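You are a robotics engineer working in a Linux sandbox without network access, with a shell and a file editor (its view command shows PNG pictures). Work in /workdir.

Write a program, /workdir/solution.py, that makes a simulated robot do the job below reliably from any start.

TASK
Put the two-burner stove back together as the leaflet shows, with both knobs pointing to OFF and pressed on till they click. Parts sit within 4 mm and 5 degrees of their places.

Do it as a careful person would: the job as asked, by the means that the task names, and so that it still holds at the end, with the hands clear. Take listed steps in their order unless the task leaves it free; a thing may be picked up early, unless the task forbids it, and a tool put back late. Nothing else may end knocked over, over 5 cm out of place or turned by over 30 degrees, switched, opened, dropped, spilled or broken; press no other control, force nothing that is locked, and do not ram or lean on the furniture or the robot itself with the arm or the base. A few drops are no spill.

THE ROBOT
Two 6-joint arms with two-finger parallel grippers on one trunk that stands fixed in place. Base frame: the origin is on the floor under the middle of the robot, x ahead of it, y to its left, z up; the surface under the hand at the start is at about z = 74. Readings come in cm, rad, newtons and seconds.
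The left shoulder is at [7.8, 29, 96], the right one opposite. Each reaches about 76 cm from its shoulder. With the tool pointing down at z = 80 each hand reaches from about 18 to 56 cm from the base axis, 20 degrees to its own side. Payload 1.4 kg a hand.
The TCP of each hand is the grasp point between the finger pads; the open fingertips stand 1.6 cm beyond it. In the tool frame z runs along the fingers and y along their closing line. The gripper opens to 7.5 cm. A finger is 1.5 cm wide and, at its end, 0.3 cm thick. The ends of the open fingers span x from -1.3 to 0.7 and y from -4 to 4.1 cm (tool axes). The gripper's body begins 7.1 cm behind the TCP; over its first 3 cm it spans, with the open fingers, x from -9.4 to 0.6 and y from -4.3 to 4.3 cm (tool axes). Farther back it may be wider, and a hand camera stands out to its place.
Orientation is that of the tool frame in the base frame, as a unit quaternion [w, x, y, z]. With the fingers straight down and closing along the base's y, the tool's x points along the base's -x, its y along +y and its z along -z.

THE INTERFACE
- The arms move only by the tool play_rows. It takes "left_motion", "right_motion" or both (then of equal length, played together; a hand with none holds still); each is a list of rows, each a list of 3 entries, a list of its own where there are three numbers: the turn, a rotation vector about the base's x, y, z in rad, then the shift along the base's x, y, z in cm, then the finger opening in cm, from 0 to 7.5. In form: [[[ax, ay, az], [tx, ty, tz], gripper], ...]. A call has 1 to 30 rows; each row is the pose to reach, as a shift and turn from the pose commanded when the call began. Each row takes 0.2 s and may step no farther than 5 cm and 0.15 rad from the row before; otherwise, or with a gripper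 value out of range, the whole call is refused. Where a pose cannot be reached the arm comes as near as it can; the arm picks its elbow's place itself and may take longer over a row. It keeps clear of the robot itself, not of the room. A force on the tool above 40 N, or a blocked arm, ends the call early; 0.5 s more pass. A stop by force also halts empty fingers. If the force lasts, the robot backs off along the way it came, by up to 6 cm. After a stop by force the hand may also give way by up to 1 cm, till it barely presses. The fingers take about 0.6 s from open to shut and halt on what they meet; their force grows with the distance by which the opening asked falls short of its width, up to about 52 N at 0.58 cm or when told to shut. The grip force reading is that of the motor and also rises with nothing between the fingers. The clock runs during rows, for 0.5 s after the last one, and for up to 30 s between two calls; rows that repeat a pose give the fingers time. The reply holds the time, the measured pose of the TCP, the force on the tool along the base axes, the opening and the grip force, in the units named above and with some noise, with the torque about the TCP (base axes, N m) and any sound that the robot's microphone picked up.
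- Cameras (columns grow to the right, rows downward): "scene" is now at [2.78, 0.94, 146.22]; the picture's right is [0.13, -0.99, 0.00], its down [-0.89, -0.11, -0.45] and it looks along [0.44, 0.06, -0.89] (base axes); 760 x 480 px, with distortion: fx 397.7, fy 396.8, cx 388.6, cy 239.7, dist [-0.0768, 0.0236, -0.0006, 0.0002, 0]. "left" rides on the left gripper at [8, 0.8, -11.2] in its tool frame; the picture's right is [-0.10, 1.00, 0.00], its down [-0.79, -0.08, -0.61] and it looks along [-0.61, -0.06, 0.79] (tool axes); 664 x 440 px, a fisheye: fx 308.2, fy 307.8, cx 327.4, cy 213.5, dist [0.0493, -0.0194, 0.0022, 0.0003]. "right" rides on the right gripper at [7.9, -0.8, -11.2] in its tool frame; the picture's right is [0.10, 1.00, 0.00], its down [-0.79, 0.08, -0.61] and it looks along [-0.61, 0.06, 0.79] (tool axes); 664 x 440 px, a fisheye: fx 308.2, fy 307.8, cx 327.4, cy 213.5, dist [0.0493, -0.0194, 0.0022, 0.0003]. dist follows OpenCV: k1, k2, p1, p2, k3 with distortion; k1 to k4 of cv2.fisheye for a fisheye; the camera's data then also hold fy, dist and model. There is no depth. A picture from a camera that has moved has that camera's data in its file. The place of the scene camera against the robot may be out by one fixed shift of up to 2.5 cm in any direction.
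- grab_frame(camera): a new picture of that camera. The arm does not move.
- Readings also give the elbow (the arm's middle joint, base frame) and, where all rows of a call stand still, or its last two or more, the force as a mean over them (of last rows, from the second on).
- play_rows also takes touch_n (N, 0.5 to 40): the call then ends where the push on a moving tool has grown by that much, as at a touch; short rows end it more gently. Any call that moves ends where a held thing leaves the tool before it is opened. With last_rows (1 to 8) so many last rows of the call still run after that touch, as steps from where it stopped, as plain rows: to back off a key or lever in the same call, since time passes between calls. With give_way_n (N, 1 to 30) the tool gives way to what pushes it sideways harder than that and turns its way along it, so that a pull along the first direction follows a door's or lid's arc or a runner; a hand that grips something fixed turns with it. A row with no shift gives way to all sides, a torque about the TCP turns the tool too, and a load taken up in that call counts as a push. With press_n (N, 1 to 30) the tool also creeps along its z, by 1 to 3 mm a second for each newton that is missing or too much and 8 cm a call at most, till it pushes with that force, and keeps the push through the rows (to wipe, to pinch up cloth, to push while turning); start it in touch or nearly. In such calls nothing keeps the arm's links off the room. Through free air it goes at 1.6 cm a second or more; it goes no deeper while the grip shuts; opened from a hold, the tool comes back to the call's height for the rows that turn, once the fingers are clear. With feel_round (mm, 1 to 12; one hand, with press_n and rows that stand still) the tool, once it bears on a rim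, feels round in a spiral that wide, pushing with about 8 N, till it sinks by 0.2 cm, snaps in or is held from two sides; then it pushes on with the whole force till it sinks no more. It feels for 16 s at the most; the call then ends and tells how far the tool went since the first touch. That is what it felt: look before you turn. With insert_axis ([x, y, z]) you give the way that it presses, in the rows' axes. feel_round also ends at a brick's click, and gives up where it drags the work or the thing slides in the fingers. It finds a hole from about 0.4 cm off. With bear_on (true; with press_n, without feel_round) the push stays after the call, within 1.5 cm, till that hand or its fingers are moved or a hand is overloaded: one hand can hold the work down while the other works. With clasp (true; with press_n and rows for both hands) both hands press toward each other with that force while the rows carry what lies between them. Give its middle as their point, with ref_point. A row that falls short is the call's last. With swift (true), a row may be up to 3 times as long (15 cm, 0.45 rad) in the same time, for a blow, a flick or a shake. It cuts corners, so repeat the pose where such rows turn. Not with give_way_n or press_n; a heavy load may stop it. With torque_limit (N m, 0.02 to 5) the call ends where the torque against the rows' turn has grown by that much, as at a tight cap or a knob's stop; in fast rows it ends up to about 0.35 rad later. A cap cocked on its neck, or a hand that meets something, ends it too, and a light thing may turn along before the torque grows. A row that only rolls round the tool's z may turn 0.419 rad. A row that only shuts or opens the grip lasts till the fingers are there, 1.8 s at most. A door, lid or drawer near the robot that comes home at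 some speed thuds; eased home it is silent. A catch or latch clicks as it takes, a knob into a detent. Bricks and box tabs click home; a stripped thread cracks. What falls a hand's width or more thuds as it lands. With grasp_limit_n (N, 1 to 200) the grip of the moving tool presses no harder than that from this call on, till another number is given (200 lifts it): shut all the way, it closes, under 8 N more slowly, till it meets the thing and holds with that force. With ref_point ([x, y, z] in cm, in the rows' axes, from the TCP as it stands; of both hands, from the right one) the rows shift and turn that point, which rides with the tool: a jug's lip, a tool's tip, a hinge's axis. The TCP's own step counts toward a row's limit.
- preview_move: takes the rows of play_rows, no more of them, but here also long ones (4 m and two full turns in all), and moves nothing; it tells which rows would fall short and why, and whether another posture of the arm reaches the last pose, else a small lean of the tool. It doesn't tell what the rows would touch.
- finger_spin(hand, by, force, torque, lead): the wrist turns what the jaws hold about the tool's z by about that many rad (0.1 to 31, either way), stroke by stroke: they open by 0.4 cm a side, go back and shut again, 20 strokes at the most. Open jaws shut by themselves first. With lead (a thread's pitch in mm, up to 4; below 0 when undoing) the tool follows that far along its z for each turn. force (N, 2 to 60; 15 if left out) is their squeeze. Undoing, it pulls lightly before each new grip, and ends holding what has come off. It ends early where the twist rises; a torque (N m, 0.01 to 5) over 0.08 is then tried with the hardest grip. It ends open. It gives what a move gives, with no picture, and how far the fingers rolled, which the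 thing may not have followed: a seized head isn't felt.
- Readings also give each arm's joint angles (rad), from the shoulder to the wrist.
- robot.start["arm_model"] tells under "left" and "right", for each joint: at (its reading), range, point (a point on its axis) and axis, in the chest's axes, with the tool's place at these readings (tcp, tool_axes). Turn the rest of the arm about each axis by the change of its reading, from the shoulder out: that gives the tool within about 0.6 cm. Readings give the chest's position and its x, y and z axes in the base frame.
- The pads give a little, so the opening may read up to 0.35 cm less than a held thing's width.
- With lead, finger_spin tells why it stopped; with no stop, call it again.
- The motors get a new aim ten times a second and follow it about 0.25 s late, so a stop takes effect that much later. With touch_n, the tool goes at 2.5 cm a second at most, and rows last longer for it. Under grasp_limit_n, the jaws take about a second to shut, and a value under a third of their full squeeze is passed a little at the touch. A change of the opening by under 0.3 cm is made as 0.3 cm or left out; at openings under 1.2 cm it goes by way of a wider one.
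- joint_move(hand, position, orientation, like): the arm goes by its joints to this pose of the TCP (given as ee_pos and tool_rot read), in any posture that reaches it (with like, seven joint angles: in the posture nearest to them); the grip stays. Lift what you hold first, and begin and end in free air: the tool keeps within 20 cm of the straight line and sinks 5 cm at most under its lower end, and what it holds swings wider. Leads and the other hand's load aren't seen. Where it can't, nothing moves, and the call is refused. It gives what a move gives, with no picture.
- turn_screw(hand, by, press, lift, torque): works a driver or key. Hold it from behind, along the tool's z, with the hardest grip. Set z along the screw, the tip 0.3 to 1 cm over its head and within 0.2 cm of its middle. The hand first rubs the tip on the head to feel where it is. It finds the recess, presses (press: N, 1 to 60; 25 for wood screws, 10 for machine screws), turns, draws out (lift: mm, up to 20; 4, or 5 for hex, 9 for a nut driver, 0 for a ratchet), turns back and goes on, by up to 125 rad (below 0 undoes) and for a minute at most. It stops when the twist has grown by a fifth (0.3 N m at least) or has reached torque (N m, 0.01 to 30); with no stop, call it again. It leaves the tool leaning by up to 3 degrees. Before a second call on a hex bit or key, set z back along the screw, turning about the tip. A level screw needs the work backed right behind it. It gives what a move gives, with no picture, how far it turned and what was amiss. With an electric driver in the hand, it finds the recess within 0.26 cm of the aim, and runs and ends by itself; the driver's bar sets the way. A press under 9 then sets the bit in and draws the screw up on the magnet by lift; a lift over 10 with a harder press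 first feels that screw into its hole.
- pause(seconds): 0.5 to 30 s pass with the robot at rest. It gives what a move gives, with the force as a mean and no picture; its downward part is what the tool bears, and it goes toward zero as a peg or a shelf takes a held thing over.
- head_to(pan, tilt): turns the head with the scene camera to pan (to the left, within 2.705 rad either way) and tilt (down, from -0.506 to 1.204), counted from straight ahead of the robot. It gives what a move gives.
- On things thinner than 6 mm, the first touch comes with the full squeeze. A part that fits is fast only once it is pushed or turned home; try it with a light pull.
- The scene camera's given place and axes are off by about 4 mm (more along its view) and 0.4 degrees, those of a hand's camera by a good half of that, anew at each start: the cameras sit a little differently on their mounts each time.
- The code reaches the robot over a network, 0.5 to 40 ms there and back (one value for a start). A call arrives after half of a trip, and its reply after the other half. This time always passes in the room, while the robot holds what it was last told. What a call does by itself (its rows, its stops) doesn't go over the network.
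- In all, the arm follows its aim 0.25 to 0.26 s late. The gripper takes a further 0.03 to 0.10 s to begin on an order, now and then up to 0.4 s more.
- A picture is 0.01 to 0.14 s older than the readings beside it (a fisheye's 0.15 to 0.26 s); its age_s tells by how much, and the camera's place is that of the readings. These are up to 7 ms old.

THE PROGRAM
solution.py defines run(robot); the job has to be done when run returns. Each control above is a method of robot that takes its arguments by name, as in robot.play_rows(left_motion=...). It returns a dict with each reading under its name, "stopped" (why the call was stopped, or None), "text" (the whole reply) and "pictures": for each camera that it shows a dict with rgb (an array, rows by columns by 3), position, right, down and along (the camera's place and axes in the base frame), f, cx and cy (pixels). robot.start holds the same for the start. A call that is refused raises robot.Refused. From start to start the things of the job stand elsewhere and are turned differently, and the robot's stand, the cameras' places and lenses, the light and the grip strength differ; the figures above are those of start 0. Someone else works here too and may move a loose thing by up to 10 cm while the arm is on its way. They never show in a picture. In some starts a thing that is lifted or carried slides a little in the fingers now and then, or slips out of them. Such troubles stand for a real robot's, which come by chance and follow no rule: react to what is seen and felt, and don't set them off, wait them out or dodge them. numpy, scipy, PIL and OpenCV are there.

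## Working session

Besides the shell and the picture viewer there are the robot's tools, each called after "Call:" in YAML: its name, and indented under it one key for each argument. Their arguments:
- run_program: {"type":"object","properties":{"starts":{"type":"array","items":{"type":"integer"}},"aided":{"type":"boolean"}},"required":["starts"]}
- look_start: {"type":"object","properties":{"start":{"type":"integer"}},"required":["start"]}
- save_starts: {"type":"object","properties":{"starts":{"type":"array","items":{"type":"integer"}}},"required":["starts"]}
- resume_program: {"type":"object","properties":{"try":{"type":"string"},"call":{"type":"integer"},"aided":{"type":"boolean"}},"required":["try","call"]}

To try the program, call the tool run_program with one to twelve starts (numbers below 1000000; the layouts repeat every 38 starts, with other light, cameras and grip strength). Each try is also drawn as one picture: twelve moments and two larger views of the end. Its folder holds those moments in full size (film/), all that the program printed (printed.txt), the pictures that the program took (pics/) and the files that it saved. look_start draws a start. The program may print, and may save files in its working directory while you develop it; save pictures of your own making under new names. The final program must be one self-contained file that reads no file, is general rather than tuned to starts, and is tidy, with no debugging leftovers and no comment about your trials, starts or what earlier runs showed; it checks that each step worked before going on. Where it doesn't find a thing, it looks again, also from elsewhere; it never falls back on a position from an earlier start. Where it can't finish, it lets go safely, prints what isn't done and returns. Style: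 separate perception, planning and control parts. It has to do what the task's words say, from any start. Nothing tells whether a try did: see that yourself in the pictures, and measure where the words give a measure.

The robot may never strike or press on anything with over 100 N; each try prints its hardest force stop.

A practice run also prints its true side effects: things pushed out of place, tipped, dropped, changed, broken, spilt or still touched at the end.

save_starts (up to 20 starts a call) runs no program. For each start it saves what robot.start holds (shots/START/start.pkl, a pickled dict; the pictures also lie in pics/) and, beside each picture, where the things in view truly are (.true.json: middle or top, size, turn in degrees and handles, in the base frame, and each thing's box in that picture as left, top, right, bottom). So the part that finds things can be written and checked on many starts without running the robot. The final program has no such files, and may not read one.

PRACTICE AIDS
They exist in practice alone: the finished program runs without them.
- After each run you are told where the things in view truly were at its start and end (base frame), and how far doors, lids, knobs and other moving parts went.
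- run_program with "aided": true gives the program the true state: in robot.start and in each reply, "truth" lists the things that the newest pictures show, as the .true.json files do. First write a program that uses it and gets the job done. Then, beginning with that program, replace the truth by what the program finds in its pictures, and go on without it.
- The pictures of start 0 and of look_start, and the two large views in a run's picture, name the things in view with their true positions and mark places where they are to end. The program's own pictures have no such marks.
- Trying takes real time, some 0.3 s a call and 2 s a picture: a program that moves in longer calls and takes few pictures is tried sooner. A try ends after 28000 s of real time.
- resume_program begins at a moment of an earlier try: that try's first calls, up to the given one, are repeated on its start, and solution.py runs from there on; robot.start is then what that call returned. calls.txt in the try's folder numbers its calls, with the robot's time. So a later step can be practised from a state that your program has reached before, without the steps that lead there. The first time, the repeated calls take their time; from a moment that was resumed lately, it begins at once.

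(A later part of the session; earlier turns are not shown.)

Call:
run_program:
  starts: [170,171,172,173,174,175,176,177,191,194,201,206]
  aided: true

```text
start 170: the program ran to its end; ended at 87 s after 31 calls; force stops 0; side effects: none; picture: runs/034_start170/film.png
truly, at the start (base frame, cm): two-burner stove middle [43.1, -2.8, 77.7], turned -90.0 degrees; drip pan middle [36.1, 48.3, 75.0], turned -95.0 degrees; large burner cup middle [54.6, -32.6, 75.4], turned 129.0 degrees; large flame ring middle [49.0, 31.3, 75.2], turned -95.0 degrees; large burner cap middle [37.7, -33.4, 75.0], turned -19.0 degrees; pan support middle [54.8, 46.6, 77.0], turned -95.0 degrees; drip pan middle [30.0, -49.5, 75.0], turned 24.0 degrees; small burner cup middle [58.2, 30.6, 75.4], turned -95.0 degrees; small flame ring middle [46.8, -35.4, 75.2], turned -91.0 degrees; small burner cap middle [41.0, 29.6, 75.0], turned 42.0 degrees; pan support middle [51.2, -51.1, 77.0], turned -91.0 degrees; stove knob middle [28.9, 34.5, 75.5], turned 46.0 degrees; stove knob middle [28.4, -35.2, 75.5], turned -161.0 degrees; blue stove tray middle [42.3, -45.7, 74.6], turned -91.0 degrees; stove leaflet middle [69.3, -4.0, 87.3], turned -90.0 degrees
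truly, at the end (base frame, cm): two-burner stove middle [43.1, -2.8, 77.7], turned -90.0 degrees; drip pan middle [36.1, 48.3, 75.0], turned -95.0 degrees; large burner cup middle [54.6, -32.6, 75.4], turned 129.0 degrees; large flame ring middle [49.0, 31.3, 75.2], turned -95.0 degrees; large burner cap middle [37.7, -33.4, 75.0], turned -19.0 degrees; pan support middle [54.8, 46.6, 77.0], turned -95.0 degrees; drip pan middle [30.0, -49.5, 75.0], turned 24.0 degrees; small burner cup middle [58.2, 30.6, 75.4], turned -95.0 degrees; small flame ring middle [46.8, -35.4, 75.2], turned -91.0 degrees; small burner cap middle [41.0, 29.6, 75.0], turned 42.0 degrees; pan support middle [51.2, -51.1, 77.0], turned -91.0 degrees; stove knob middle [28.9, 34.5, 75.5], turned 46.0 degrees; stove knob middle [28.4, -35.2, 75.5], turned -161.0 degrees; blue stove tray middle [42.3, -45.7, 74.6], turned -91.0 degrees; green stove tray middle [45.4, 42.0, 74.6], turned -95.0 degrees
Stopped: the right hand's camera doesn't find the stove. Not in place: left drip pan, right drip pan, large burner cup, small burner cup, large flame ring, small flame ring, large burner cap, small burner cap, left pan support, right pan support, left knob, right knob

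start 171: the program ran to its end; ended at 721 s after 430 calls; force stops 0; side effects: none; picture: runs/034_start171/film.png
truly, at the start (base frame, cm): two-burner stove middle [43.4, 2.8, 77.7], turned -88.0 degrees; drip pan middle [38.4, 50.7, 75.0], turned -86.0 degrees; large burner cup middle [62.0, -27.6, 75.4], turned 8.0 degrees; large flame ring middle [53.5, 35.8, 75.2], turned -86.0 degrees; large burner cap middle [43.9, -29.9, 75.0], turned -93.0 degrees; pan support middle [57.1, 51.7, 77.0], turned -86.0 degrees; drip pan middle [39.3, -48.8, 75.0], turned 173.0 degrees; small burner cup middle [62.7, 36.4, 75.4], turned -86.0 degrees; small flame ring middle [52.2, -31.8, 75.2], turned 165.0 degrees; small burner cap middle [45.6, 37.7, 75.0], turned -56.0 degrees; pan support middle [57.0, -46.2, 77.0], turned -93.0 degrees; stove knob middle [33.3, 39.0, 75.5], turned 65.0 degrees; stove knob middle [36.6, -36.5, 75.5], turned -174.0 degrees; blue stove tray middle [48.2, -40.5, 74.6], turned -93.0 degrees; green stove tray middle [48.5, 45.9, 74.6], turned -86.0 degrees
truly, at the end (base frame, cm): two-burner stove middle [43.4, 2.8, 77.7], turned -88.0 degrees; drip pan middle [45.4, 14.9, 80.8], turned -129.0 degrees; large burner cup middle [45.4, 14.9, 81.5], turned 55.0 degrees; large flame ring middle [45.4, 14.9, 82.7], turned -129.0 degrees; large burner cap middle [45.5, 15.0, 83.6], turned -61.0 degrees; pan support middle [45.4, 14.9, 82.8], turned -88.0 degrees; drip pan middle [46.0, -9.2, 80.8], turned -125.0 degrees; small burner cup middle [46.1, -9.1, 81.5], turned -129.0 degrees; small flame ring middle [46.0, -9.1, 82.7], turned -163.0 degrees; small burner cap middle [46.0, -9.1, 83.6], turned -114.0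 degrees; pan support middle [46.0, -9.3, 82.8], turned -88.0 degrees; stove knob middle [32.0, 7.4, 81.5], turned -88.0 degrees; stove knob middle [32.3, -2.6, 81.5], turned -89.0 degrees; green stove tray middle [48.5, 45.9, 74.6], turned -86.0 degrees; blue stove tray middle [48.2, -40.5, 74.6], turned -92.0 degrees

start 172: the program ran to its end; ended at 903 s after 513 calls; force stops 0; side effects: none; picture: runs/034_start172/film.png
truly, at the start (base frame, cm): two-burner stove middle [39.5, 12.0, 77.7], turned -90.0 degrees; drip pan middle [32.7, 61.7, 75.0], turned -87.0 degrees; large burner cup middle [56.8, -20.2, 75.4], turned -8.0 degrees; large flame ring middle [47.7, 46.6, 75.2], turned -87.0 degrees; large burner cap middle [38.8, -19.4, 75.0], turned -42.0 degrees; pan support middle [51.5, 62.5, 77.0], turned -87.0 degrees; drip pan middle [30.3, -33.9, 75.0], turned 94.0 degrees; small burner cup middle [55.5, 43.0, 75.4], turned 12.0 degrees; small flame ring middle [48.1, -22.4, 75.2], turned -130.0 degrees; small burner cap middle [38.7, 50.6, 75.0], turned -82.0 degrees; pan support middle [51.7, -37.3, 77.0], turned -92.0 degrees; stove knob middle [29.3, 45.6, 75.5], turned -52.0 degrees; stove knob middle [29.7, -19.1, 75.5], turned -81.0 degrees; blue stove tray middle [42.9, -31.7, 74.6], turned -92.0 degrees; green stove tray middle [42.8, 56.7, 74.6], turned -87.0 degrees
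truly, at the end (base frame, cm): two-burner stove middle [39.5, 12.0, 77.7], turned -90.0 degrees; drip pan middle [41.9, 24.0, 80.8], turned -113.0 degrees; large burner cup middle [41.8, 24.0, 81.5], turned 7.0 degrees; large flame ring middle [41.8, 24.1, 82.7], turned -116.0 degrees; large burner cap middle [41.9, 24.1, 83.6], turned 33.0 degrees; pan support middle [41.8, 24.0, 82.8], turned -90.0 degrees; drip pan middle [41.8, 0.1, 80.8], turned 125.0 degrees; small burner cup middle [41.9, 0.0, 81.5], turned -18.0 degrees; small flame ring middle [41.9, 0.0, 82.7], turned -100.0 degrees; small burner cap middle [41.8, 0.1, 83.6], turned -141.0 degrees; pan support middle [41.8, 0.0, 82.8], turned -90.0 degrees; stove knob middle [28.3, 17.0, 81.5], turned -90.0 degrees; stove knob middle [28.3, 7.0, 81.5], turned -90.0 degrees; green stove tray middle [42.8, 56.7, 74.6], turned -87.0 degrees; blue stove tray middle [42.9, -31.6, 74.6], turned -92.0 degrees

start 173: the program ran to its end; ended at 796 s after 466 calls; force stops 0; side effects: none; picture: runs/034_start173/film.png
truly, at the start (base frame, cm): two-burner stove middle [51.4, 7.3, 77.7], turned -94.0 degrees; drip pan middle [43.2, 55.0, 75.0], turned -90.0 degrees; large burner cup middle [64.3, -22.8, 75.4], turned -85.0 degrees; large flame ring middle [57.4, 39.1, 75.2], turned -90.0 degrees; large burner cap middle [47.8, -24.9, 75.0], turned -90.0 degrees; pan support middle [62.0, 54.8, 77.0], turned -90.0 degrees; drip pan middle [42.5, -42.9, 75.0], turned 20.0 degrees; small burner cup middle [65.1, 37.6, 75.4], turned -28.0 degrees; small flame ring middle [57.0, -24.8, 75.2], turned -90.0 degrees; small burner cap middle [48.2, 39.1, 75.0], turned -90.0 degrees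; pan support middle [61.6, -40.5, 77.0], turned -90.0 degrees; stove knob middle [36.9, 37.6, 75.5], turned -158.0 degrees; stove knob middle [39.7, -23.5, 75.5], turned 69.0 degrees; green stove tray middle [53.0, 49.5, 74.6], turned -90.0 degrees
truly, at the end (base frame, cm): two-burner stove middle [51.4, 7.3, 77.7], turned -94.0 degrees; drip pan middle [54.5, 19.2, 80.8], turned -140.0 degrees; large burner cup middle [54.6, 19.1, 81.5], turned -94.0 degrees; large flame ring middle [54.6, 19.1, 82.7], turned -139.0 degrees; large burner cap middle [54.5, 19.1, 83.6], turned -39.0 degrees; pan support middle [54.6, 19.2, 82.8], turned -94.0 degrees; drip pan middle [52.9, -4.9, 80.8], turned 76.0 degrees; small burner cup middle [52.9, -4.8, 81.5], turned -47.0 degrees; small flame ring middle [52.9, -4.7, 82.7], turned -64.0 degrees; small burner cap middle [52.8, -4.7, 83.6], turned -139.0 degrees; pan support middle [52.8, -4.9, 82.8], turned -94.0 degrees; stove knob middle [40.6, 13.1, 81.5], turned -94.0 degrees; stove knob middle [39.8, 3.1, 81.5], turned -94.0 degrees

start 174: the program ran to its end; ended at 768 s after 458 calls; force stops 0; side effects: none; picture: runs/034_start174/film.png
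truly, at the start (base frame, cm): two-burner stove middle [46.8, 2.1, 77.7], turned -90.0 degrees; drip pan middle [37.0, 51.0, 75.0], turned -138.0 degrees; large flame ring middle [52.9, 36.7, 75.2], turned 86.0 degrees; large burner cap middle [41.2, -30.1, 75.0], turned -88.0 degrees; pan support middle [57.0, 49.8, 77.0], turned -90.0 degrees; drip pan middle [36.8, -46.2, 75.0], turned -88.0 degrees; small burner cup middle [64.4, 30.3, 75.4], turned 170.0 degrees; small flame ring middle [52.6, -31.2, 75.2], turned 144.0 degrees; small burner cap middle [43.2, 34.1, 75.0], turned -90.0 degrees; pan support middle [55.6, -45.2, 77.0], turned -88.0 degrees; stove knob middle [31.9, 34.2, 75.5], turned -24.0 degrees; stove knob middle [32.8, -35.0, 75.5], turned 39.0 degrees; blue stove tray middle [46.4, -40.3, 74.6], turned -88.0 degrees; green stove tray middle [48.0, 44.5, 74.6], turned -90.0 degrees
truly, at the end (base frame, cm): two-burner stove middle [46.8, 2.1, 77.7], turned -90.0 degrees; drip pan middle [49.2, 14.2, 80.8], turned 178.0 degrees; large burner cup middle [49.1, 14.1, 81.5], turned -174.0 degrees; large flame ring middle [49.1, 14.1, 82.7], turned 10.0 degrees; large burner cap middle [49.1, 14.2, 83.6], turned -58.0 degrees; pan support middle [49.1, 14.1, 82.8], turned -90.0 degrees; drip pan middle [49.2, -9.8, 80.8], turned -41.0 degrees; small burner cup middle [49.2, -9.8, 81.5], turned 124.0 degrees; small flame ring middle [49.1, -9.8, 82.7], turned 160.0 degrees; small burner cap middle [49.0, -9.7, 83.6], turned -135.0 degrees; pan support middle [49.1, -9.8, 82.8], turned -90.0 degrees; stove knob middle [35.6, 7.1, 81.5], turned -90.0 degrees; stove knob middle [35.6, -2.9, 81.5], turned -90.0 degrees; blue stove tray middle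 [46.4, -40.2, 74.6], turned -88.0 degrees; green stove tray middle [48.0, 44.5, 74.6], turned -90.0 degrees

start 175: the program ran to its end; ended at 728 s after 438 calls; force stops 0; side effects: none; picture: runs/034_start175/film.png
truly, at the start (base frame, cm): two-burner stove middle [36.0, -2.9, 77.7], turned -90.0 degrees; drip pan middle [30.2, 47.5, 75.0], turned -152.0 degrees; large burner cup middle [67.7, -33.2, 75.0], turned 142.0 degrees; large flame ring middle [47.2, 29.6, 75.2], turned -88.0 degrees; large burner cap middle [38.8, -35.5, 75.0], turned -90.0 degrees; pan support middle [51.1, 45.5, 77.0], turned -88.0 degrees; drip pan middle [33.7, -51.3, 75.0], turned -90.0 degrees; small burner cup middle [56.5, 28.0, 75.4], turned -85.0 degrees; small flame ring middle [55.0, -33.3, 75.2], turned 61.0 degrees; small burner cap middle [36.1, 29.0, 75.0], turned -120.0 degrees; pan support middle [52.5, -51.2, 77.0], turned -90.0 degrees; stove knob middle [26.6, 30.8, 75.5], turned -52.0 degrees; stove knob middle [27.3, -37.9, 75.5], turned 97.0 degrees; blue stove tray middle [43.5, -45.9, 74.6], turned -90.0 degrees; green stove tray middle [42.3, 39.8, 74.6], turned -88.0 degrees
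truly, at the end (base frame, cm): two-burner stove middle [36.0, -2.9, 77.7], turned -90.0 degrees; drip pan middle [38.3, 9.1, 80.8], turned 148.0 degrees; large burner cup middle [38.1, 9.0, 81.5], turned -173.0 degrees; large flame ring middle [38.0, 9.1, 82.7], turned -144.0 degrees; large burner cap middle [38.1, 9.1, 83.6], turned -14.0 degrees; pan support middle [38.2, 9.1, 82.8], turned -90.0 degrees; drip pan middle [38.3, -14.8, 80.8], turned -46.0 degrees; small burner cup middle [38.3, -14.9, 81.5], turned -70.0 degrees; small flame ring middle [38.3, -14.9, 82.7], turned 151.0 degrees; small burner cap middle [38.2, -14.9, 83.6], turned -165.0 degrees; pan support middle [38.4, -14.9, 82.8], turned -90.0 degrees; stove knob middle [24.7, 2.0, 81.5], turned -89.0 degrees; stove knob middle [24.8, -8.0, 81.5], turned -90.0 degrees; green stove tray middle [42.3, 39.8, 74.6], turned -88.0 degrees; blue stove tray middle [43.6, -45.8, 74.6], turned -90.0 degrees; roti cloth middle [45.6, 68.1, 75.3], its own corners [[38.0, 68.6, 74.1], [45.6, 72.8, 74.1], [58.2, 73.2, 74.1], [46.9, 63.1, 74.1]], 30% lying open

start 176: the program ran to its end; ended at 758 s after 449 calls; force stops 0; side effects: none; picture: runs/034_start176/film.png
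truly, at the start (base frame, cm): two-burner stove middle [38.1, -8.7, 77.7], turned -90.0 degrees; drip pan middle [35.9, 43.7, 75.0], turned -98.0 degrees; large burner cup middle [58.7, -37.6, 75.4], turned -8.0 degrees; large flame ring middle [46.6, 23.7, 75.2], turned 93.0 degrees; large burner cap middle [38.9, -42.4, 75.0], turned 165.0 degrees; pan support middle [54.4, 40.8, 77.0], turned -98.0 degrees; drip pan middle [33.0, -56.6, 75.0], turned -91.0 degrees; small burner cup middle [58.9, 22.1, 75.4], turned -173.0 degrees; small flame ring middle [47.4, -41.0, 75.2], turned -91.0 degrees; small burner cap middle [38.2, 29.4, 75.0], turned -142.0 degrees; pan support middle [51.8, -56.8, 77.0], turned -91.0 degrees; stove knob middle [26.5, 25.7, 75.5], turned 137.0 degrees; stove knob middle [28.1, -39.5, 75.5], turned -179.0 degrees; green stove tray middle [44.7, 36.8, 74.6], turned -98.0 degrees; roti cloth middle [45.6, 63.1, 75.3], its own corners [[38.0, 63.6, 74.1], [45.6, 67.8, 74.1], [58.2, 68.2, 74.1], [46.9, 58.1, 74.1]], 30% lying open; blue stove tray middle [42.9, -51.3, 74.6], turned -91.0 degrees
truly, at the end (base frame, cm): two-burner stove middle [38.1, -8.7, 77.7], turned -90.0 degrees; drip pan middle [40.4, 3.3, 80.8], turned -128.0 degrees; large burner cup middle [40.4, 3.3, 81.5], turned 37.0 degrees; large flame ring middle [40.4, 3.3, 82.7], turned -12.0 degrees; large burner cap middle [40.5, 3.3, 83.6], turned -135.0 degrees; pan support middle [40.6, 3.3, 82.8], turned -90.0 degrees; drip pan middle [40.3, -20.5, 80.8], turned -46.0 degrees; small burner cup middle [40.4, -20.7, 81.5], turned 171.0 degrees; small flame ring middle [40.4, -20.8, 82.7], turned -76.0 degrees; small burner cap middle [40.4, -20.9, 83.6],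 turned 157.0 degrees; pan support middle [40.4, -20.6, 82.8], turned -90.0 degrees; stove knob middle [26.9, -3.6, 81.5], turned -90.0 degrees; stove knob middle [26.9, -13.6, 81.5], turned -90.0 degrees; blue stove tray middle [42.9, -51.3, 74.6], turned -91.0 degrees; green stove tray middle [44.7, 36.8, 74.6], turned -98.0 degrees; roti cloth middle [45.6, 63.1, 75.3], its own corners [[38.0, 63.6, 74.1], [45.6, 67.8, 74.1], [58.2, 68.2, 74.1], [46.9, 58.1, 74.1]], 30% lying open

start 177: the program ran to its end; ended at 818 s after 471 calls; force stops 0; side effects: none; picture: runs/034_start177/film.png
truly, at the start (base frame, cm): two-burner stove middle [40.5, -7.5, 77.7], turned -90.0 degrees; drip pan middle [31.9, 40.7, 75.0], turned 113.0 degrees; large burner cup middle [73.4, -35.3, 75.0], turned 39.0 degrees; large flame ring middle [47.9, 26.3, 75.2], turned 94.0 degrees; large burner cap middle [35.3, -44.1, 75.0], turned 148.0 degrees; pan support middle [52.2, 39.8, 77.0], turned -3.0 degrees; drip pan middle [34.6, -58.5, 75.0], turned 176.0 degrees; small burner cup middle [58.6, 21.1, 75.4], turned -34.0 degrees; small flame ring middle [54.0, -42.4, 75.2], turned 89.0 degrees; small burner cap middle [37.6, 22.7, 75.0], turned -117.0 degrees; pan support middle [52.0, -55.8, 77.0], turned -90.0 degrees; stove knob middle [29.2, 23.0, 75.5], turned -68.0 degrees; stove knob middle [26.4, -43.9, 75.5], turned -41.0 degrees; green stove tray middle [43.9, 33.9, 74.6], turned -90.0 degrees; roti cloth middle [45.6, 63.1, 75.3], its own corners [[38.0, 63.6, 74.1], [45.6, 67.8, 74.1], [58.2, 68.2, 74.1], [46.9, 58.0, 74.1]], 30% lying open; blue stove tray middle [43.0, -50.5, 74.6], turned -90.0 degrees
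truly, at the end (base frame, cm): two-burner stove middle [40.5, -7.5, 77.7], turned -90.0 degrees; drip pan middle [43.0, 4.5, 80.8], turned 67.0 degrees; large burner cup middle [42.9, 4.6, 81.5], turned 98.0 degrees; large flame ring middle [42.8, 4.7, 82.7], turned 47.0 degrees; large burner cap middle [42.8, 4.8, 83.6], turned -140.0 degrees; pan support middle [42.8, 4.6, 82.8], turned 0.0 degrees; drip pan middle [42.8, -19.4, 80.8], turned -125.0 degrees; small burner cup middle [42.8, -19.5, 81.5], turned -64.0 degrees; small flame ring middle [42.9, -19.5, 82.7], turned 89.0 degrees; small burner cap middle [42.9, -19.5, 83.6], turned 107.0 degrees; pan support middle [42.9, -19.6, 82.8], turned -90.0 degrees; stove knob middle [29.3, -2.4, 81.5], turned -89.0 degrees; stove knob middle [29.3, -12.4, 81.5], turned -90.0 degrees; blue stove tray middle [43.0, -50.5, 74.6], turned -90.0 degrees; green stove tray middle [43.9, 33.9, 74.6], turned -90.0 degrees; roti cloth middle [45.6, 63.1, 75.3], its own corners [[38.0, 63.6, 74.1], [45.6, 67.8, 74.1], [58.2, 68.2, 74.1], [46.9, 58.0, 74.1]], 30% lying open

start 191: the program ran to its end; ended at 785 s after 458 calls; force stops 0; side effects: none; picture: runs/034_start191/film.png
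truly, at the start (base frame, cm): two-burner stove middle [42.7, -2.7, 77.7], turned -89.0 degrees; drip pan middle [35.9, 47.2, 75.0], turned -112.0 degrees; large burner cup middle [72.7, -32.0, 75.0], turned -88.0 degrees; large flame ring middle [51.9, 29.6, 75.2], turned -88.0 degrees; large burner cap middle [31.1, -34.2, 75.0], turned 14.0 degrees; pan support middle [56.0, 45.5, 77.0], turned -88.0 degrees; drip pan middle [37.5, -52.2, 75.0], turned -89.0 degrees; small burner cup middle [59.8, 26.6, 75.4], turned 80.0 degrees; small flame ring middle [52.6, -38.1, 75.2], turned 51.0 degrees; small burner cap middle [41.2, 27.9, 75.0], turned 0.0 degrees; pan support middle [56.3, -51.9, 77.0], turned -89.0 degrees; stove knob middle [33.0, 33.3, 75.5], turned 9.0 degrees; stove knob middle [31.3, -41.5, 75.5], turned 168.0 degrees; green stove tray middle [47.1, 39.9, 74.6], turned -88.0 degrees; roti cloth middle [50.6, 68.1, 75.3], its own corners [[43.0, 68.6, 74.1], [50.6, 72.8, 74.1], [63.2, 73.2, 74.1], [51.9, 63.0, 74.1]], 30% lying open; blue stove tray middle [47.3, -46.6, 74.6], turned -89.0 degrees
truly, at the end (base frame, cm): two-burner stove middle [42.7, -2.7, 77.7], turned -89.0 degrees; drip pan middle [44.7, 9.4, 80.8], turned -171.0 degrees; large burner cup middle [44.6, 9.3, 81.5], turned -21.0 degrees; large flame ring middle [44.6, 9.4, 82.7], turned -147.0 degrees; large burner cap middle [44.6, 9.3, 83.6], turned 16.0 degrees; pan support middle [44.7, 9.3, 82.8], turned -179.0 degrees; drip pan middle [45.3, -14.8, 80.8], turned -44.0 degrees; small burner cup middle [45.3, -14.6, 81.5], turned 111.0 degrees; small flame ring middle [45.3, -14.7, 82.7], turned 98.0 degrees; small burner cap middle [45.4, -14.7, 83.6], turned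 16.0 degrees; pan support middle [45.4, -14.7, 82.8], turned -89.0 degrees; stove knob middle [31.3, 2.0, 81.5], turned -88.0 degrees; stove knob middle [31.6, -8.0, 81.5], turned -88.0 degrees; blue stove tray middle [47.3, -46.6, 74.6], turned -89.0 degrees; green stove tray middle [47.2, 39.9, 74.6], turned -88.0 degrees

start 194: the program ran to its end; ended at 822 s after 483 calls; force stops 0; side effects: none; picture: runs/034_start194/film.png
truly, at the start (base frame, cm): two-burner stove middle [44.5, -3.0, 77.7], turned -90.0 degrees; drip pan middle [36.9, 46.1, 75.0], turned -88.0 degrees; large burner cup middle [74.8, -33.4, 75.0], turned 131.0 degrees; large flame ring middle [50.2, 29.9, 75.2], turned -24.0 degrees; large burner cap middle [43.2, -35.1, 75.0], turned -90.0 degrees; pan support middle [55.7, 46.4, 77.0], turned -88.0 degrees; drip pan middle [35.3, -53.5, 75.0], turned 57.0 degrees; small burner cup middle [62.5, 33.4, 75.4], turned -15.0 degrees; small flame ring middle [52.2, -31.5, 75.3], turned -33.0 degrees; small burner cap middle [39.8, 34.7, 75.0], turned -92.0 degrees; pan support middle [57.0, -50.8, 77.0], turned -90.0 degrees; stove knob middle [32.6, 32.5, 75.5], turned 32.0 degrees; stove knob middle [36.3, -36.2, 75.5], turned 71.0 degrees; green stove tray middle [46.9, 40.9, 74.6], turned -88.0 degrees; blue stove tray middle [48.0, -45.5, 74.6], turned -90.0 degrees; roti cloth middle [50.6, 68.1, 75.3], its own corners [[43.0, 68.6, 74.1], [50.6, 72.8, 74.1], [63.2, 73.2, 74.1], [51.9, 63.1, 74.1]], 30% lying open
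truly, at the end (base frame, cm): two-burner stove middle [44.5, -3.0, 77.7], turned -90.0 degrees; drip pan middle [46.7, 9.0, 80.8], turned -146.0 degrees; large burner cup middle [46.8, 9.1, 81.5], turned -101.0 degrees; large flame ring middle [46.9, 9.1, 82.7], turned -95.0 degrees; large burner cap middle [46.8, 9.0, 83.6], turned -60.0 degrees; pan support middle [46.9, 9.0, 82.8], turned -90.0 degrees; drip pan middle [46.9, -15.0, 80.8], turned 101.0 degrees; small burner cup middle [46.9, -15.0, 81.5], turned -75.0 degrees; small flame ring middle [47.0, -15.0, 82.7], turned 72.0 degrees; small burner cap middle [47.1, -15.1, 83.6], turned -151.0 degrees; pan support middle [46.9, -14.9, 82.8], turned -90.0 degrees; stove knob middle [33.3, 2.0, 81.5], turned -90.0 degrees; stove knob middle [33.3, -8.0, 81.5], turned -90.0 degrees; green stove tray middle [46.9, 40.9, 74.6], turned -88.0 degrees; blue stove tray middle [48.0, -45.5, 74.6], turned -90.0 degrees

start 201: the program ran to its end; ended at 785 s after 463 calls; force stops 0; side effects: none; picture: runs/034_start201/film.png
truly, at the start (base frame, cm): two-burner stove middle [45.0, 6.0, 77.7], turned -91.0 degrees; drip pan middle [38.3, 56.5, 75.0], turned -90.0 degrees; large burner cup middle [68.9, -21.9, 75.1], turned -15.0 degrees; large flame ring middle [52.6, 40.7, 75.2], turned -90.0 degrees; large burner cap middle [43.2, -25.1, 75.0], turned -90.0 degrees; pan support middle [57.1, 56.4, 77.0], turned -90.0 degrees; drip pan middle [36.5, -44.5, 75.0], turned 156.0 degrees; small burner cup middle [62.2, 43.1, 75.4], turned -18.0 degrees; small flame ring middle [54.3, -22.5, 75.2], turned -162.0 degrees; small burner cap middle [41.6, 42.6, 75.0], turned -66.0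 degrees; pan support middle [57.0, -40.8, 77.0], turned -90.0 degrees; stove knob middle [34.2, 40.6, 75.5], turned -55.0 degrees; stove knob middle [35.5, -28.8, 75.5], turned 16.0 degrees; blue stove tray middle [48.0, -35.5, 74.6], turned -90.0 degrees
truly, at the end (base frame, cm): two-burner stove middle [45.0, 6.0, 77.7], turned -91.0 degrees; drip pan middle [47.5, 18.1, 80.8], turned -132.0 degrees; large burner cup middle [47.5, 18.0, 81.5], turned 27.0 degrees; large flame ring middle [47.5, 18.1, 82.7], turned -137.0 degrees; large burner cap middle [47.4, 18.1, 83.6], turned 27.0 degrees; pan support middle [47.5, 18.0, 82.8], turned -91.0 degrees; drip pan middle [47.0, -5.9, 80.8], turned -131.0 degrees; small burner cup middle [47.0, -6.0, 81.5], turned -63.0 degrees; small flame ring middle [47.0, -6.0, 82.7], turned 137.0 degrees; small burner cap middle [47.0, -5.9, 83.6], turned -127.0 degrees; pan support middle [47.1, -6.1, 82.8], turned -91.0 degrees; stove knob middle [33.9, 11.3, 81.5], turned -91.0 degrees; stove knob middle [33.7, 1.3, 81.5], turned -92.0 degrees; green stove tray middle [48.1, 51.0, 74.6], turned -90.0 degrees

start 206: the program ran to its end; ended at 1026 s after 539 calls; force stops 0; side effects: none; picture: runs/034_start206/film.png
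truly, at the start (base frame, cm): two-burner stove middle [49.5, -3.0, 77.7], turned -90.0 degrees; drip pan middle [46.5, 48.3, 75.0], turned -93.0 degrees; large burner cup middle [76.5, -30.7, 75.0], turned 168.0 degrees; large flame ring middle [58.3, 27.7, 75.3], turned -59.0 degrees; large burner cap middle [53.8, -34.7, 75.0], turned -158.0 degrees; pan support middle [63.5, 45.5, 77.0], turned -95.0 degrees; drip pan middle [43.3, -52.1, 75.0], turned -91.0 degrees; small burner cup middle [68.0, 31.1, 75.4], turned 30.0 degrees; small flame ring middle [75.6, -38.6, 74.8], turned -104.0 degrees; small burner cap middle [48.5, 31.0, 75.0], turned -95.0 degrees; pan support middle [62.1, -52.2, 77.0], turned -91.0 degrees; stove knob middle [39.4, 28.6, 75.5], turned -7.0 degrees; stove knob middle [37.4, -39.5, 75.5], turned -86.0 degrees; green stove tray middle [54.1, 40.9, 74.6], turned -95.0 degrees; blue stove tray middle [53.2, -46.7, 74.6], turned -91.0 degrees; roti cloth middle [55.6, 68.1, 75.3], its own corners [[48.0, 68.6, 74.1], [55.6, 72.8, 74.1], [68.2, 73.2, 74.1], [56.9, 63.0, 74.1]], 30% lying open
truly, at the end (base frame, cm): two-burner stove middle [49.5, -3.0, 77.7], turned -90.0 degrees; drip pan middle [51.9, 9.0, 80.8], turned -153.0 degrees; large burner cup middle [51.9, 9.1, 81.5], turned -87.0 degrees; large flame ring middle [51.9, 9.1, 82.7], turned -165.0 degrees; large burner cap middle [52.0, 9.1, 83.6], turned -174.0 degrees; pan support middle [51.8, 9.0, 82.8], turned -90.0 degrees; drip pan middle [51.8, -15.1, 80.8], turned -47.0 degrees; small burner cup middle [51.9, -15.0, 81.5], turned -46.0 degrees; small flame ring middle [51.8, -15.1, 82.7], turned -162.0 degrees; small burner cap middle [51.9, -15.1, 83.6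], turned -156.0 degrees; pan support middle [51.7, -15.0, 82.8], turned -90.0 degrees; stove knob middle [38.3, 2.0, 81.5], turned -89.0 degrees; stove knob middle [38.3, -8.0, 81.5], turned -90.0 degrees
```

```bash
cd /workdir; cat runs/034_start170/notes.txt | cut -c1-220 | head -60; ls runs/034_start170 runs/034_start170/pics; cp -r dev/src dev/src_v10
```

```text
[4,0] survey left drip pan [36.33 49.44] 0.17 [0.19 0.17]
[4,0] survey right drip pan [ 30.04 -48.2 ] 0.20 [0.2  0.16]
[4,0] survey left pan support [55.1  47.79] 0.31 [0.32 0.31]
[4,0] survey right pan support [ 51.23 -49.75] 0.32 [0.32 0.31]
[4,0] survey large burner cup [ 54.55 -31.18] 0.23 [ 0.23 -1.   -1.   -1.  ]
[4,0] survey small burner cup [58.32 31.72] 0.27 [ 0.27  0.26 -1.   -1.  ]
[4,0] survey large flame ring [49.2 32.5] 0.46 [ 0.46  0.02 -1.   -1.  ]
[4,0] survey small flame ring [ 46.98 -34.12] 0.48 [ 0.48  0.09 -1.   -1.  ]
[4,0] survey large burner cap [ 37.89 -32.17] 0.28 [ 0.28 -1.   -1.   -1.  ]
[4,0] survey small burner cap [41.21 30.95] 0.27 [ 0.27  0.07 -1.   -1.  ]
[4,0] survey left knob [29.08 35.66] 0.24 [ 0.26  0.24 -1.   -1.  ]
[4,0] survey right knob [ 28.48 -33.84] 0.26 [ 0.26  0.24 -1.   -1.  ]
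[7,1] calibrate left 0.81 [ 3.17 -1.64 -2.33  0.58  1.59  1.58]
[10,2] calibrate left 0.78 [-0.02  0.    0.11 -0.09  0.04  0.03]
[13,3] calibrate left 0.80 [ 0.14  0.07 -0.06 -0.08 -0.01  0.04]
[16,4] calibrate left 0.77 [ 0.28 -0.05  0.12  0.17  0.13  0.02]
[21,5] calibrate right 0.18 [-1.77 -2.26 -3.42  3.09 -2.69 -0.08]
[24,6] calibrate right 0.16 [ 1.72 -1.91 -3.23  3.07 -5.63  0.85]
[27,7] calibrate right 0.43 [-0.17 -0.93 -0.95  0.37  3.21  2.13]
[30,8] calibrate right 0.77 [ 4.04 -3.4  -1.11  0.04  2.28  1.98]
[31,8] cpu 28.81
runs/034_start170:
calls.txt
film
film.png
log.pkl
notes.txt
pics
printed.txt
solution.py

runs/034_start170/pics:
000_left.json
000_left.png
000_right.json
000_right.png
000_scene.json
000_scene.png
006_scene.json
006_scene.png
010_left.json
010_left.png
014_left.json
014_left.png
018_left.json
018_left.png
022_left.json
022_left.png
029_right.json
029_right.png
033_right.json
033_right.png
037_right.json
037_right.png
041_right.json
041_right.png
```

```bash
cd /workdir/dev; grep -n "def calibrate" -A75 src/6_task.py; grep -n "VIEWPOINTS" -B2 -A6 src/*.py | head -80
```

```text
125:    def calibrate(self, arm):
126-        """Look at the stove from several postures to learn where the hand truly is."""
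127-        sign, world, sightings = SIDE[arm.hand], self.world, 0
128-        for x, y, height, yaw, tilt in VIEWPOINTS:
129-            spot, rotation = carried(world.stove, (x, sign * y, height)), tool_rotation(sign * yaw * DEG, tilt * DEG)
130-            inward = (arm_base(arm.hand) - spot) * (1, 1, 0)
131-            tools = [pose(spot + share * inward, rotation) for share in (0, 0.1, 0.2, 0.3)]
132-            costs = [round(min(self.planner.reach_cost(arm.hand, tool), 99) / 2) for tool in tools]
133-            with suppress(Setback):
134-                self.travel(arm, tools[np.argmin(costs)])
135-            view = arm.look(calibrate_mount=not sightings)
136-            stove = fit(view, alone(STOVE), world.stove, arm.doubt, pivot=arm.tool[:3, 3], reaches=(3, 2),
137-                        start=find_stove_from_hand(view, world.stove).pose)
138-            note("calibrate", arm.hand, stove.score, gap(arm.tool, world.stove @ inv(stove.pose) @ arm.tool) * KK)
139-            if stove.score > 0.55:
140-                arm.correct(view, world.stove @ inv(stove.pose), stove.covariance)
141-                sightings += 1
142-        if sightings < 2:
143-            raise Unfinished(f"the {arm.hand} hand's camera doesn't find the stove")
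144-
145-    def register(self, arm, view, part, place):
146-        """Correct the arm and its view by the stove, its pans and what a part, now at place, is to rest on."""
147-        world = self.world
148-        marks = [other for other in world.parts if other is part.base or other.shape is PAN and other.seated]
149-        landmarks = alone(STOVE) + [(other.shape, inv(world.stove) @ other.pose) for other in marks]
150-        blockers = [(other.shape, other.pose) for other in world.parts
151-                    if other.pose is not None and other not in (part, *marks)] + [(part.shape, place)]
152-        stove = fit_from_around(view, landmarks, world.stove, arm.doubt, blockers, arm.tool[:3, 3],
153-                                enough=0.6, sizes=(2,))
154-        note("  stove", gap(arm.tool, world.stove @ inv(stove.pose) @ arm.tool) * KK, stove.score, stove.seen)
155-        if stove.score > 0.45:
156-            arm.correct(view, world.stove @ inv(stove.pose), stove.covariance)
157-        return stove.score > 0.45
158-
159-    def watch_load(self, arm, over_stove=True):
160-        """Measure how the held part sits in the fingers. Returns whether the stove was recognised."""
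161-        view, tool, load = arm.look(), arm.tool, self.load
162-        seen = follow_held(view, load.part.shape, tool @ load.held, load.grasp.doubt(tool), tool)
163-        if seen is None or not load.grasp.holds(arm.width):
164-            raise Setback("it doesn't sit in the fingers as it should")
165-        load.held = inv(tool) @ seen
166-        if not self.planner.can_finish(load.leg, load.part, load.held):
167-            raise Setback("it has turned too far in the fingers")
168-        return over_stove and self.register(arm, view, load.part, seen)
169-
170-    def locate(self, part, hint):
171-        """Look for a part till it shows: near a hint with a hand, from above, then everywhere with the hands."""
172-        spots = [carried(self.world.stove, (x, y, 0)) for x, y in ((22, -38), (-3, -42), (0, 0), (-3, 42), (22, 38))]
173-        yaws = 0.0, 0.6, -0.6
174-        looks = [partial(self.look_from_hand, part, hint, yaw) for yaw in yaws if hint is not None]
175-        looks += [partial(self.look_over_table, pan) for pan in (0.0, 0.5, -0.5)]
176-        looks += [partial(self.look_from_hand, part, spot, yaw) for yaw, spot in product(yaws, spots)]
177-        for look in looks:
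178-            with suppress(Setback):
179-                look()
180-            if part.pose is not None:
181-                return
182-        raise Unfinished(f"the {part.name} isn't in sight")
183-
184-    def look_from_hand(self, part, spot, yaw):
185-        arm = self.take_turn("left" if spot[1] > 0 else "right")
186-        spot, heading = np.r_[spot[:2], self.world.floor_at(spot)], bearing(arm.hand, spot) + yaw
187-        arm.opening = 7.5
188-        tool = pose(spot + turn(UP * heading) @ (-9, 0, 15), tool_rotation(heading, 20 * DEG))
189-        self.travel(arm, within_reach(arm.hand, tool))
190-        part.pose = find_part(arm.look(), self.world, part, spot, 20)
191-
192-    # ---- one part
193-
194-    def install(self, part):
195-        hint = None
196-        for _ in range(ATTEMPTS):
197-            if part.pose is None:
198-                self.locate(part, hint)
199-            leg = self.planner.next_leg(part)
200-            if leg is None:
src/6_task.py-6-ATTEMPTS = 20
src/6_task.py-7-# For the left hand, over the stove: x, y, height, and yaw and tilt in degrees.
src/6_task.py:8:VIEWPOINTS = (-8, 12, 14, -15, 0), (-5, 6, 11, -10, 20), (-6, 16, 11, -75, 0), (-8, 6, 11, 25, 0)
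src/6_task.py-9-
src/6_task.py-10-
src/6_task.py-11-class Unfinished(Exception):
src/6_task.py-12-    """The job can't be taken any further."""
src/6_task.py-13-
src/6_task.py-14-
--
src/6_task.py-126-        """Look at the stove from several postures to learn where the hand truly is."""
src/6_task.py-127-        sign, world, sightings = SIDE[arm.hand], self.world, 0
src/6_task.py:128:        for x, y, height, yaw, tilt in VIEWPOINTS:
src/6_task.py-129-            spot, rotation = carried(world.stove, (x, sign * y, height)), tool_rotation(sign * yaw * DEG, tilt * DEG)
src/6_task.py-130-            inward = (arm_base(arm.hand) - spot) * (1, 1, 0)
src/6_task.py-131-            tools = [pose(spot + share * inward, rotation) for share in (0, 0.1, 0.2, 0.3)]
src/6_task.py-132-            costs = [round(min(self.planner.reach_cost(arm.hand, tool), 99) / 2) for tool in tools]
src/6_task.py-133-            with suppress(Setback):
src/6_task.py-134-                self.travel(arm, tools[np.argmin(costs)])
```

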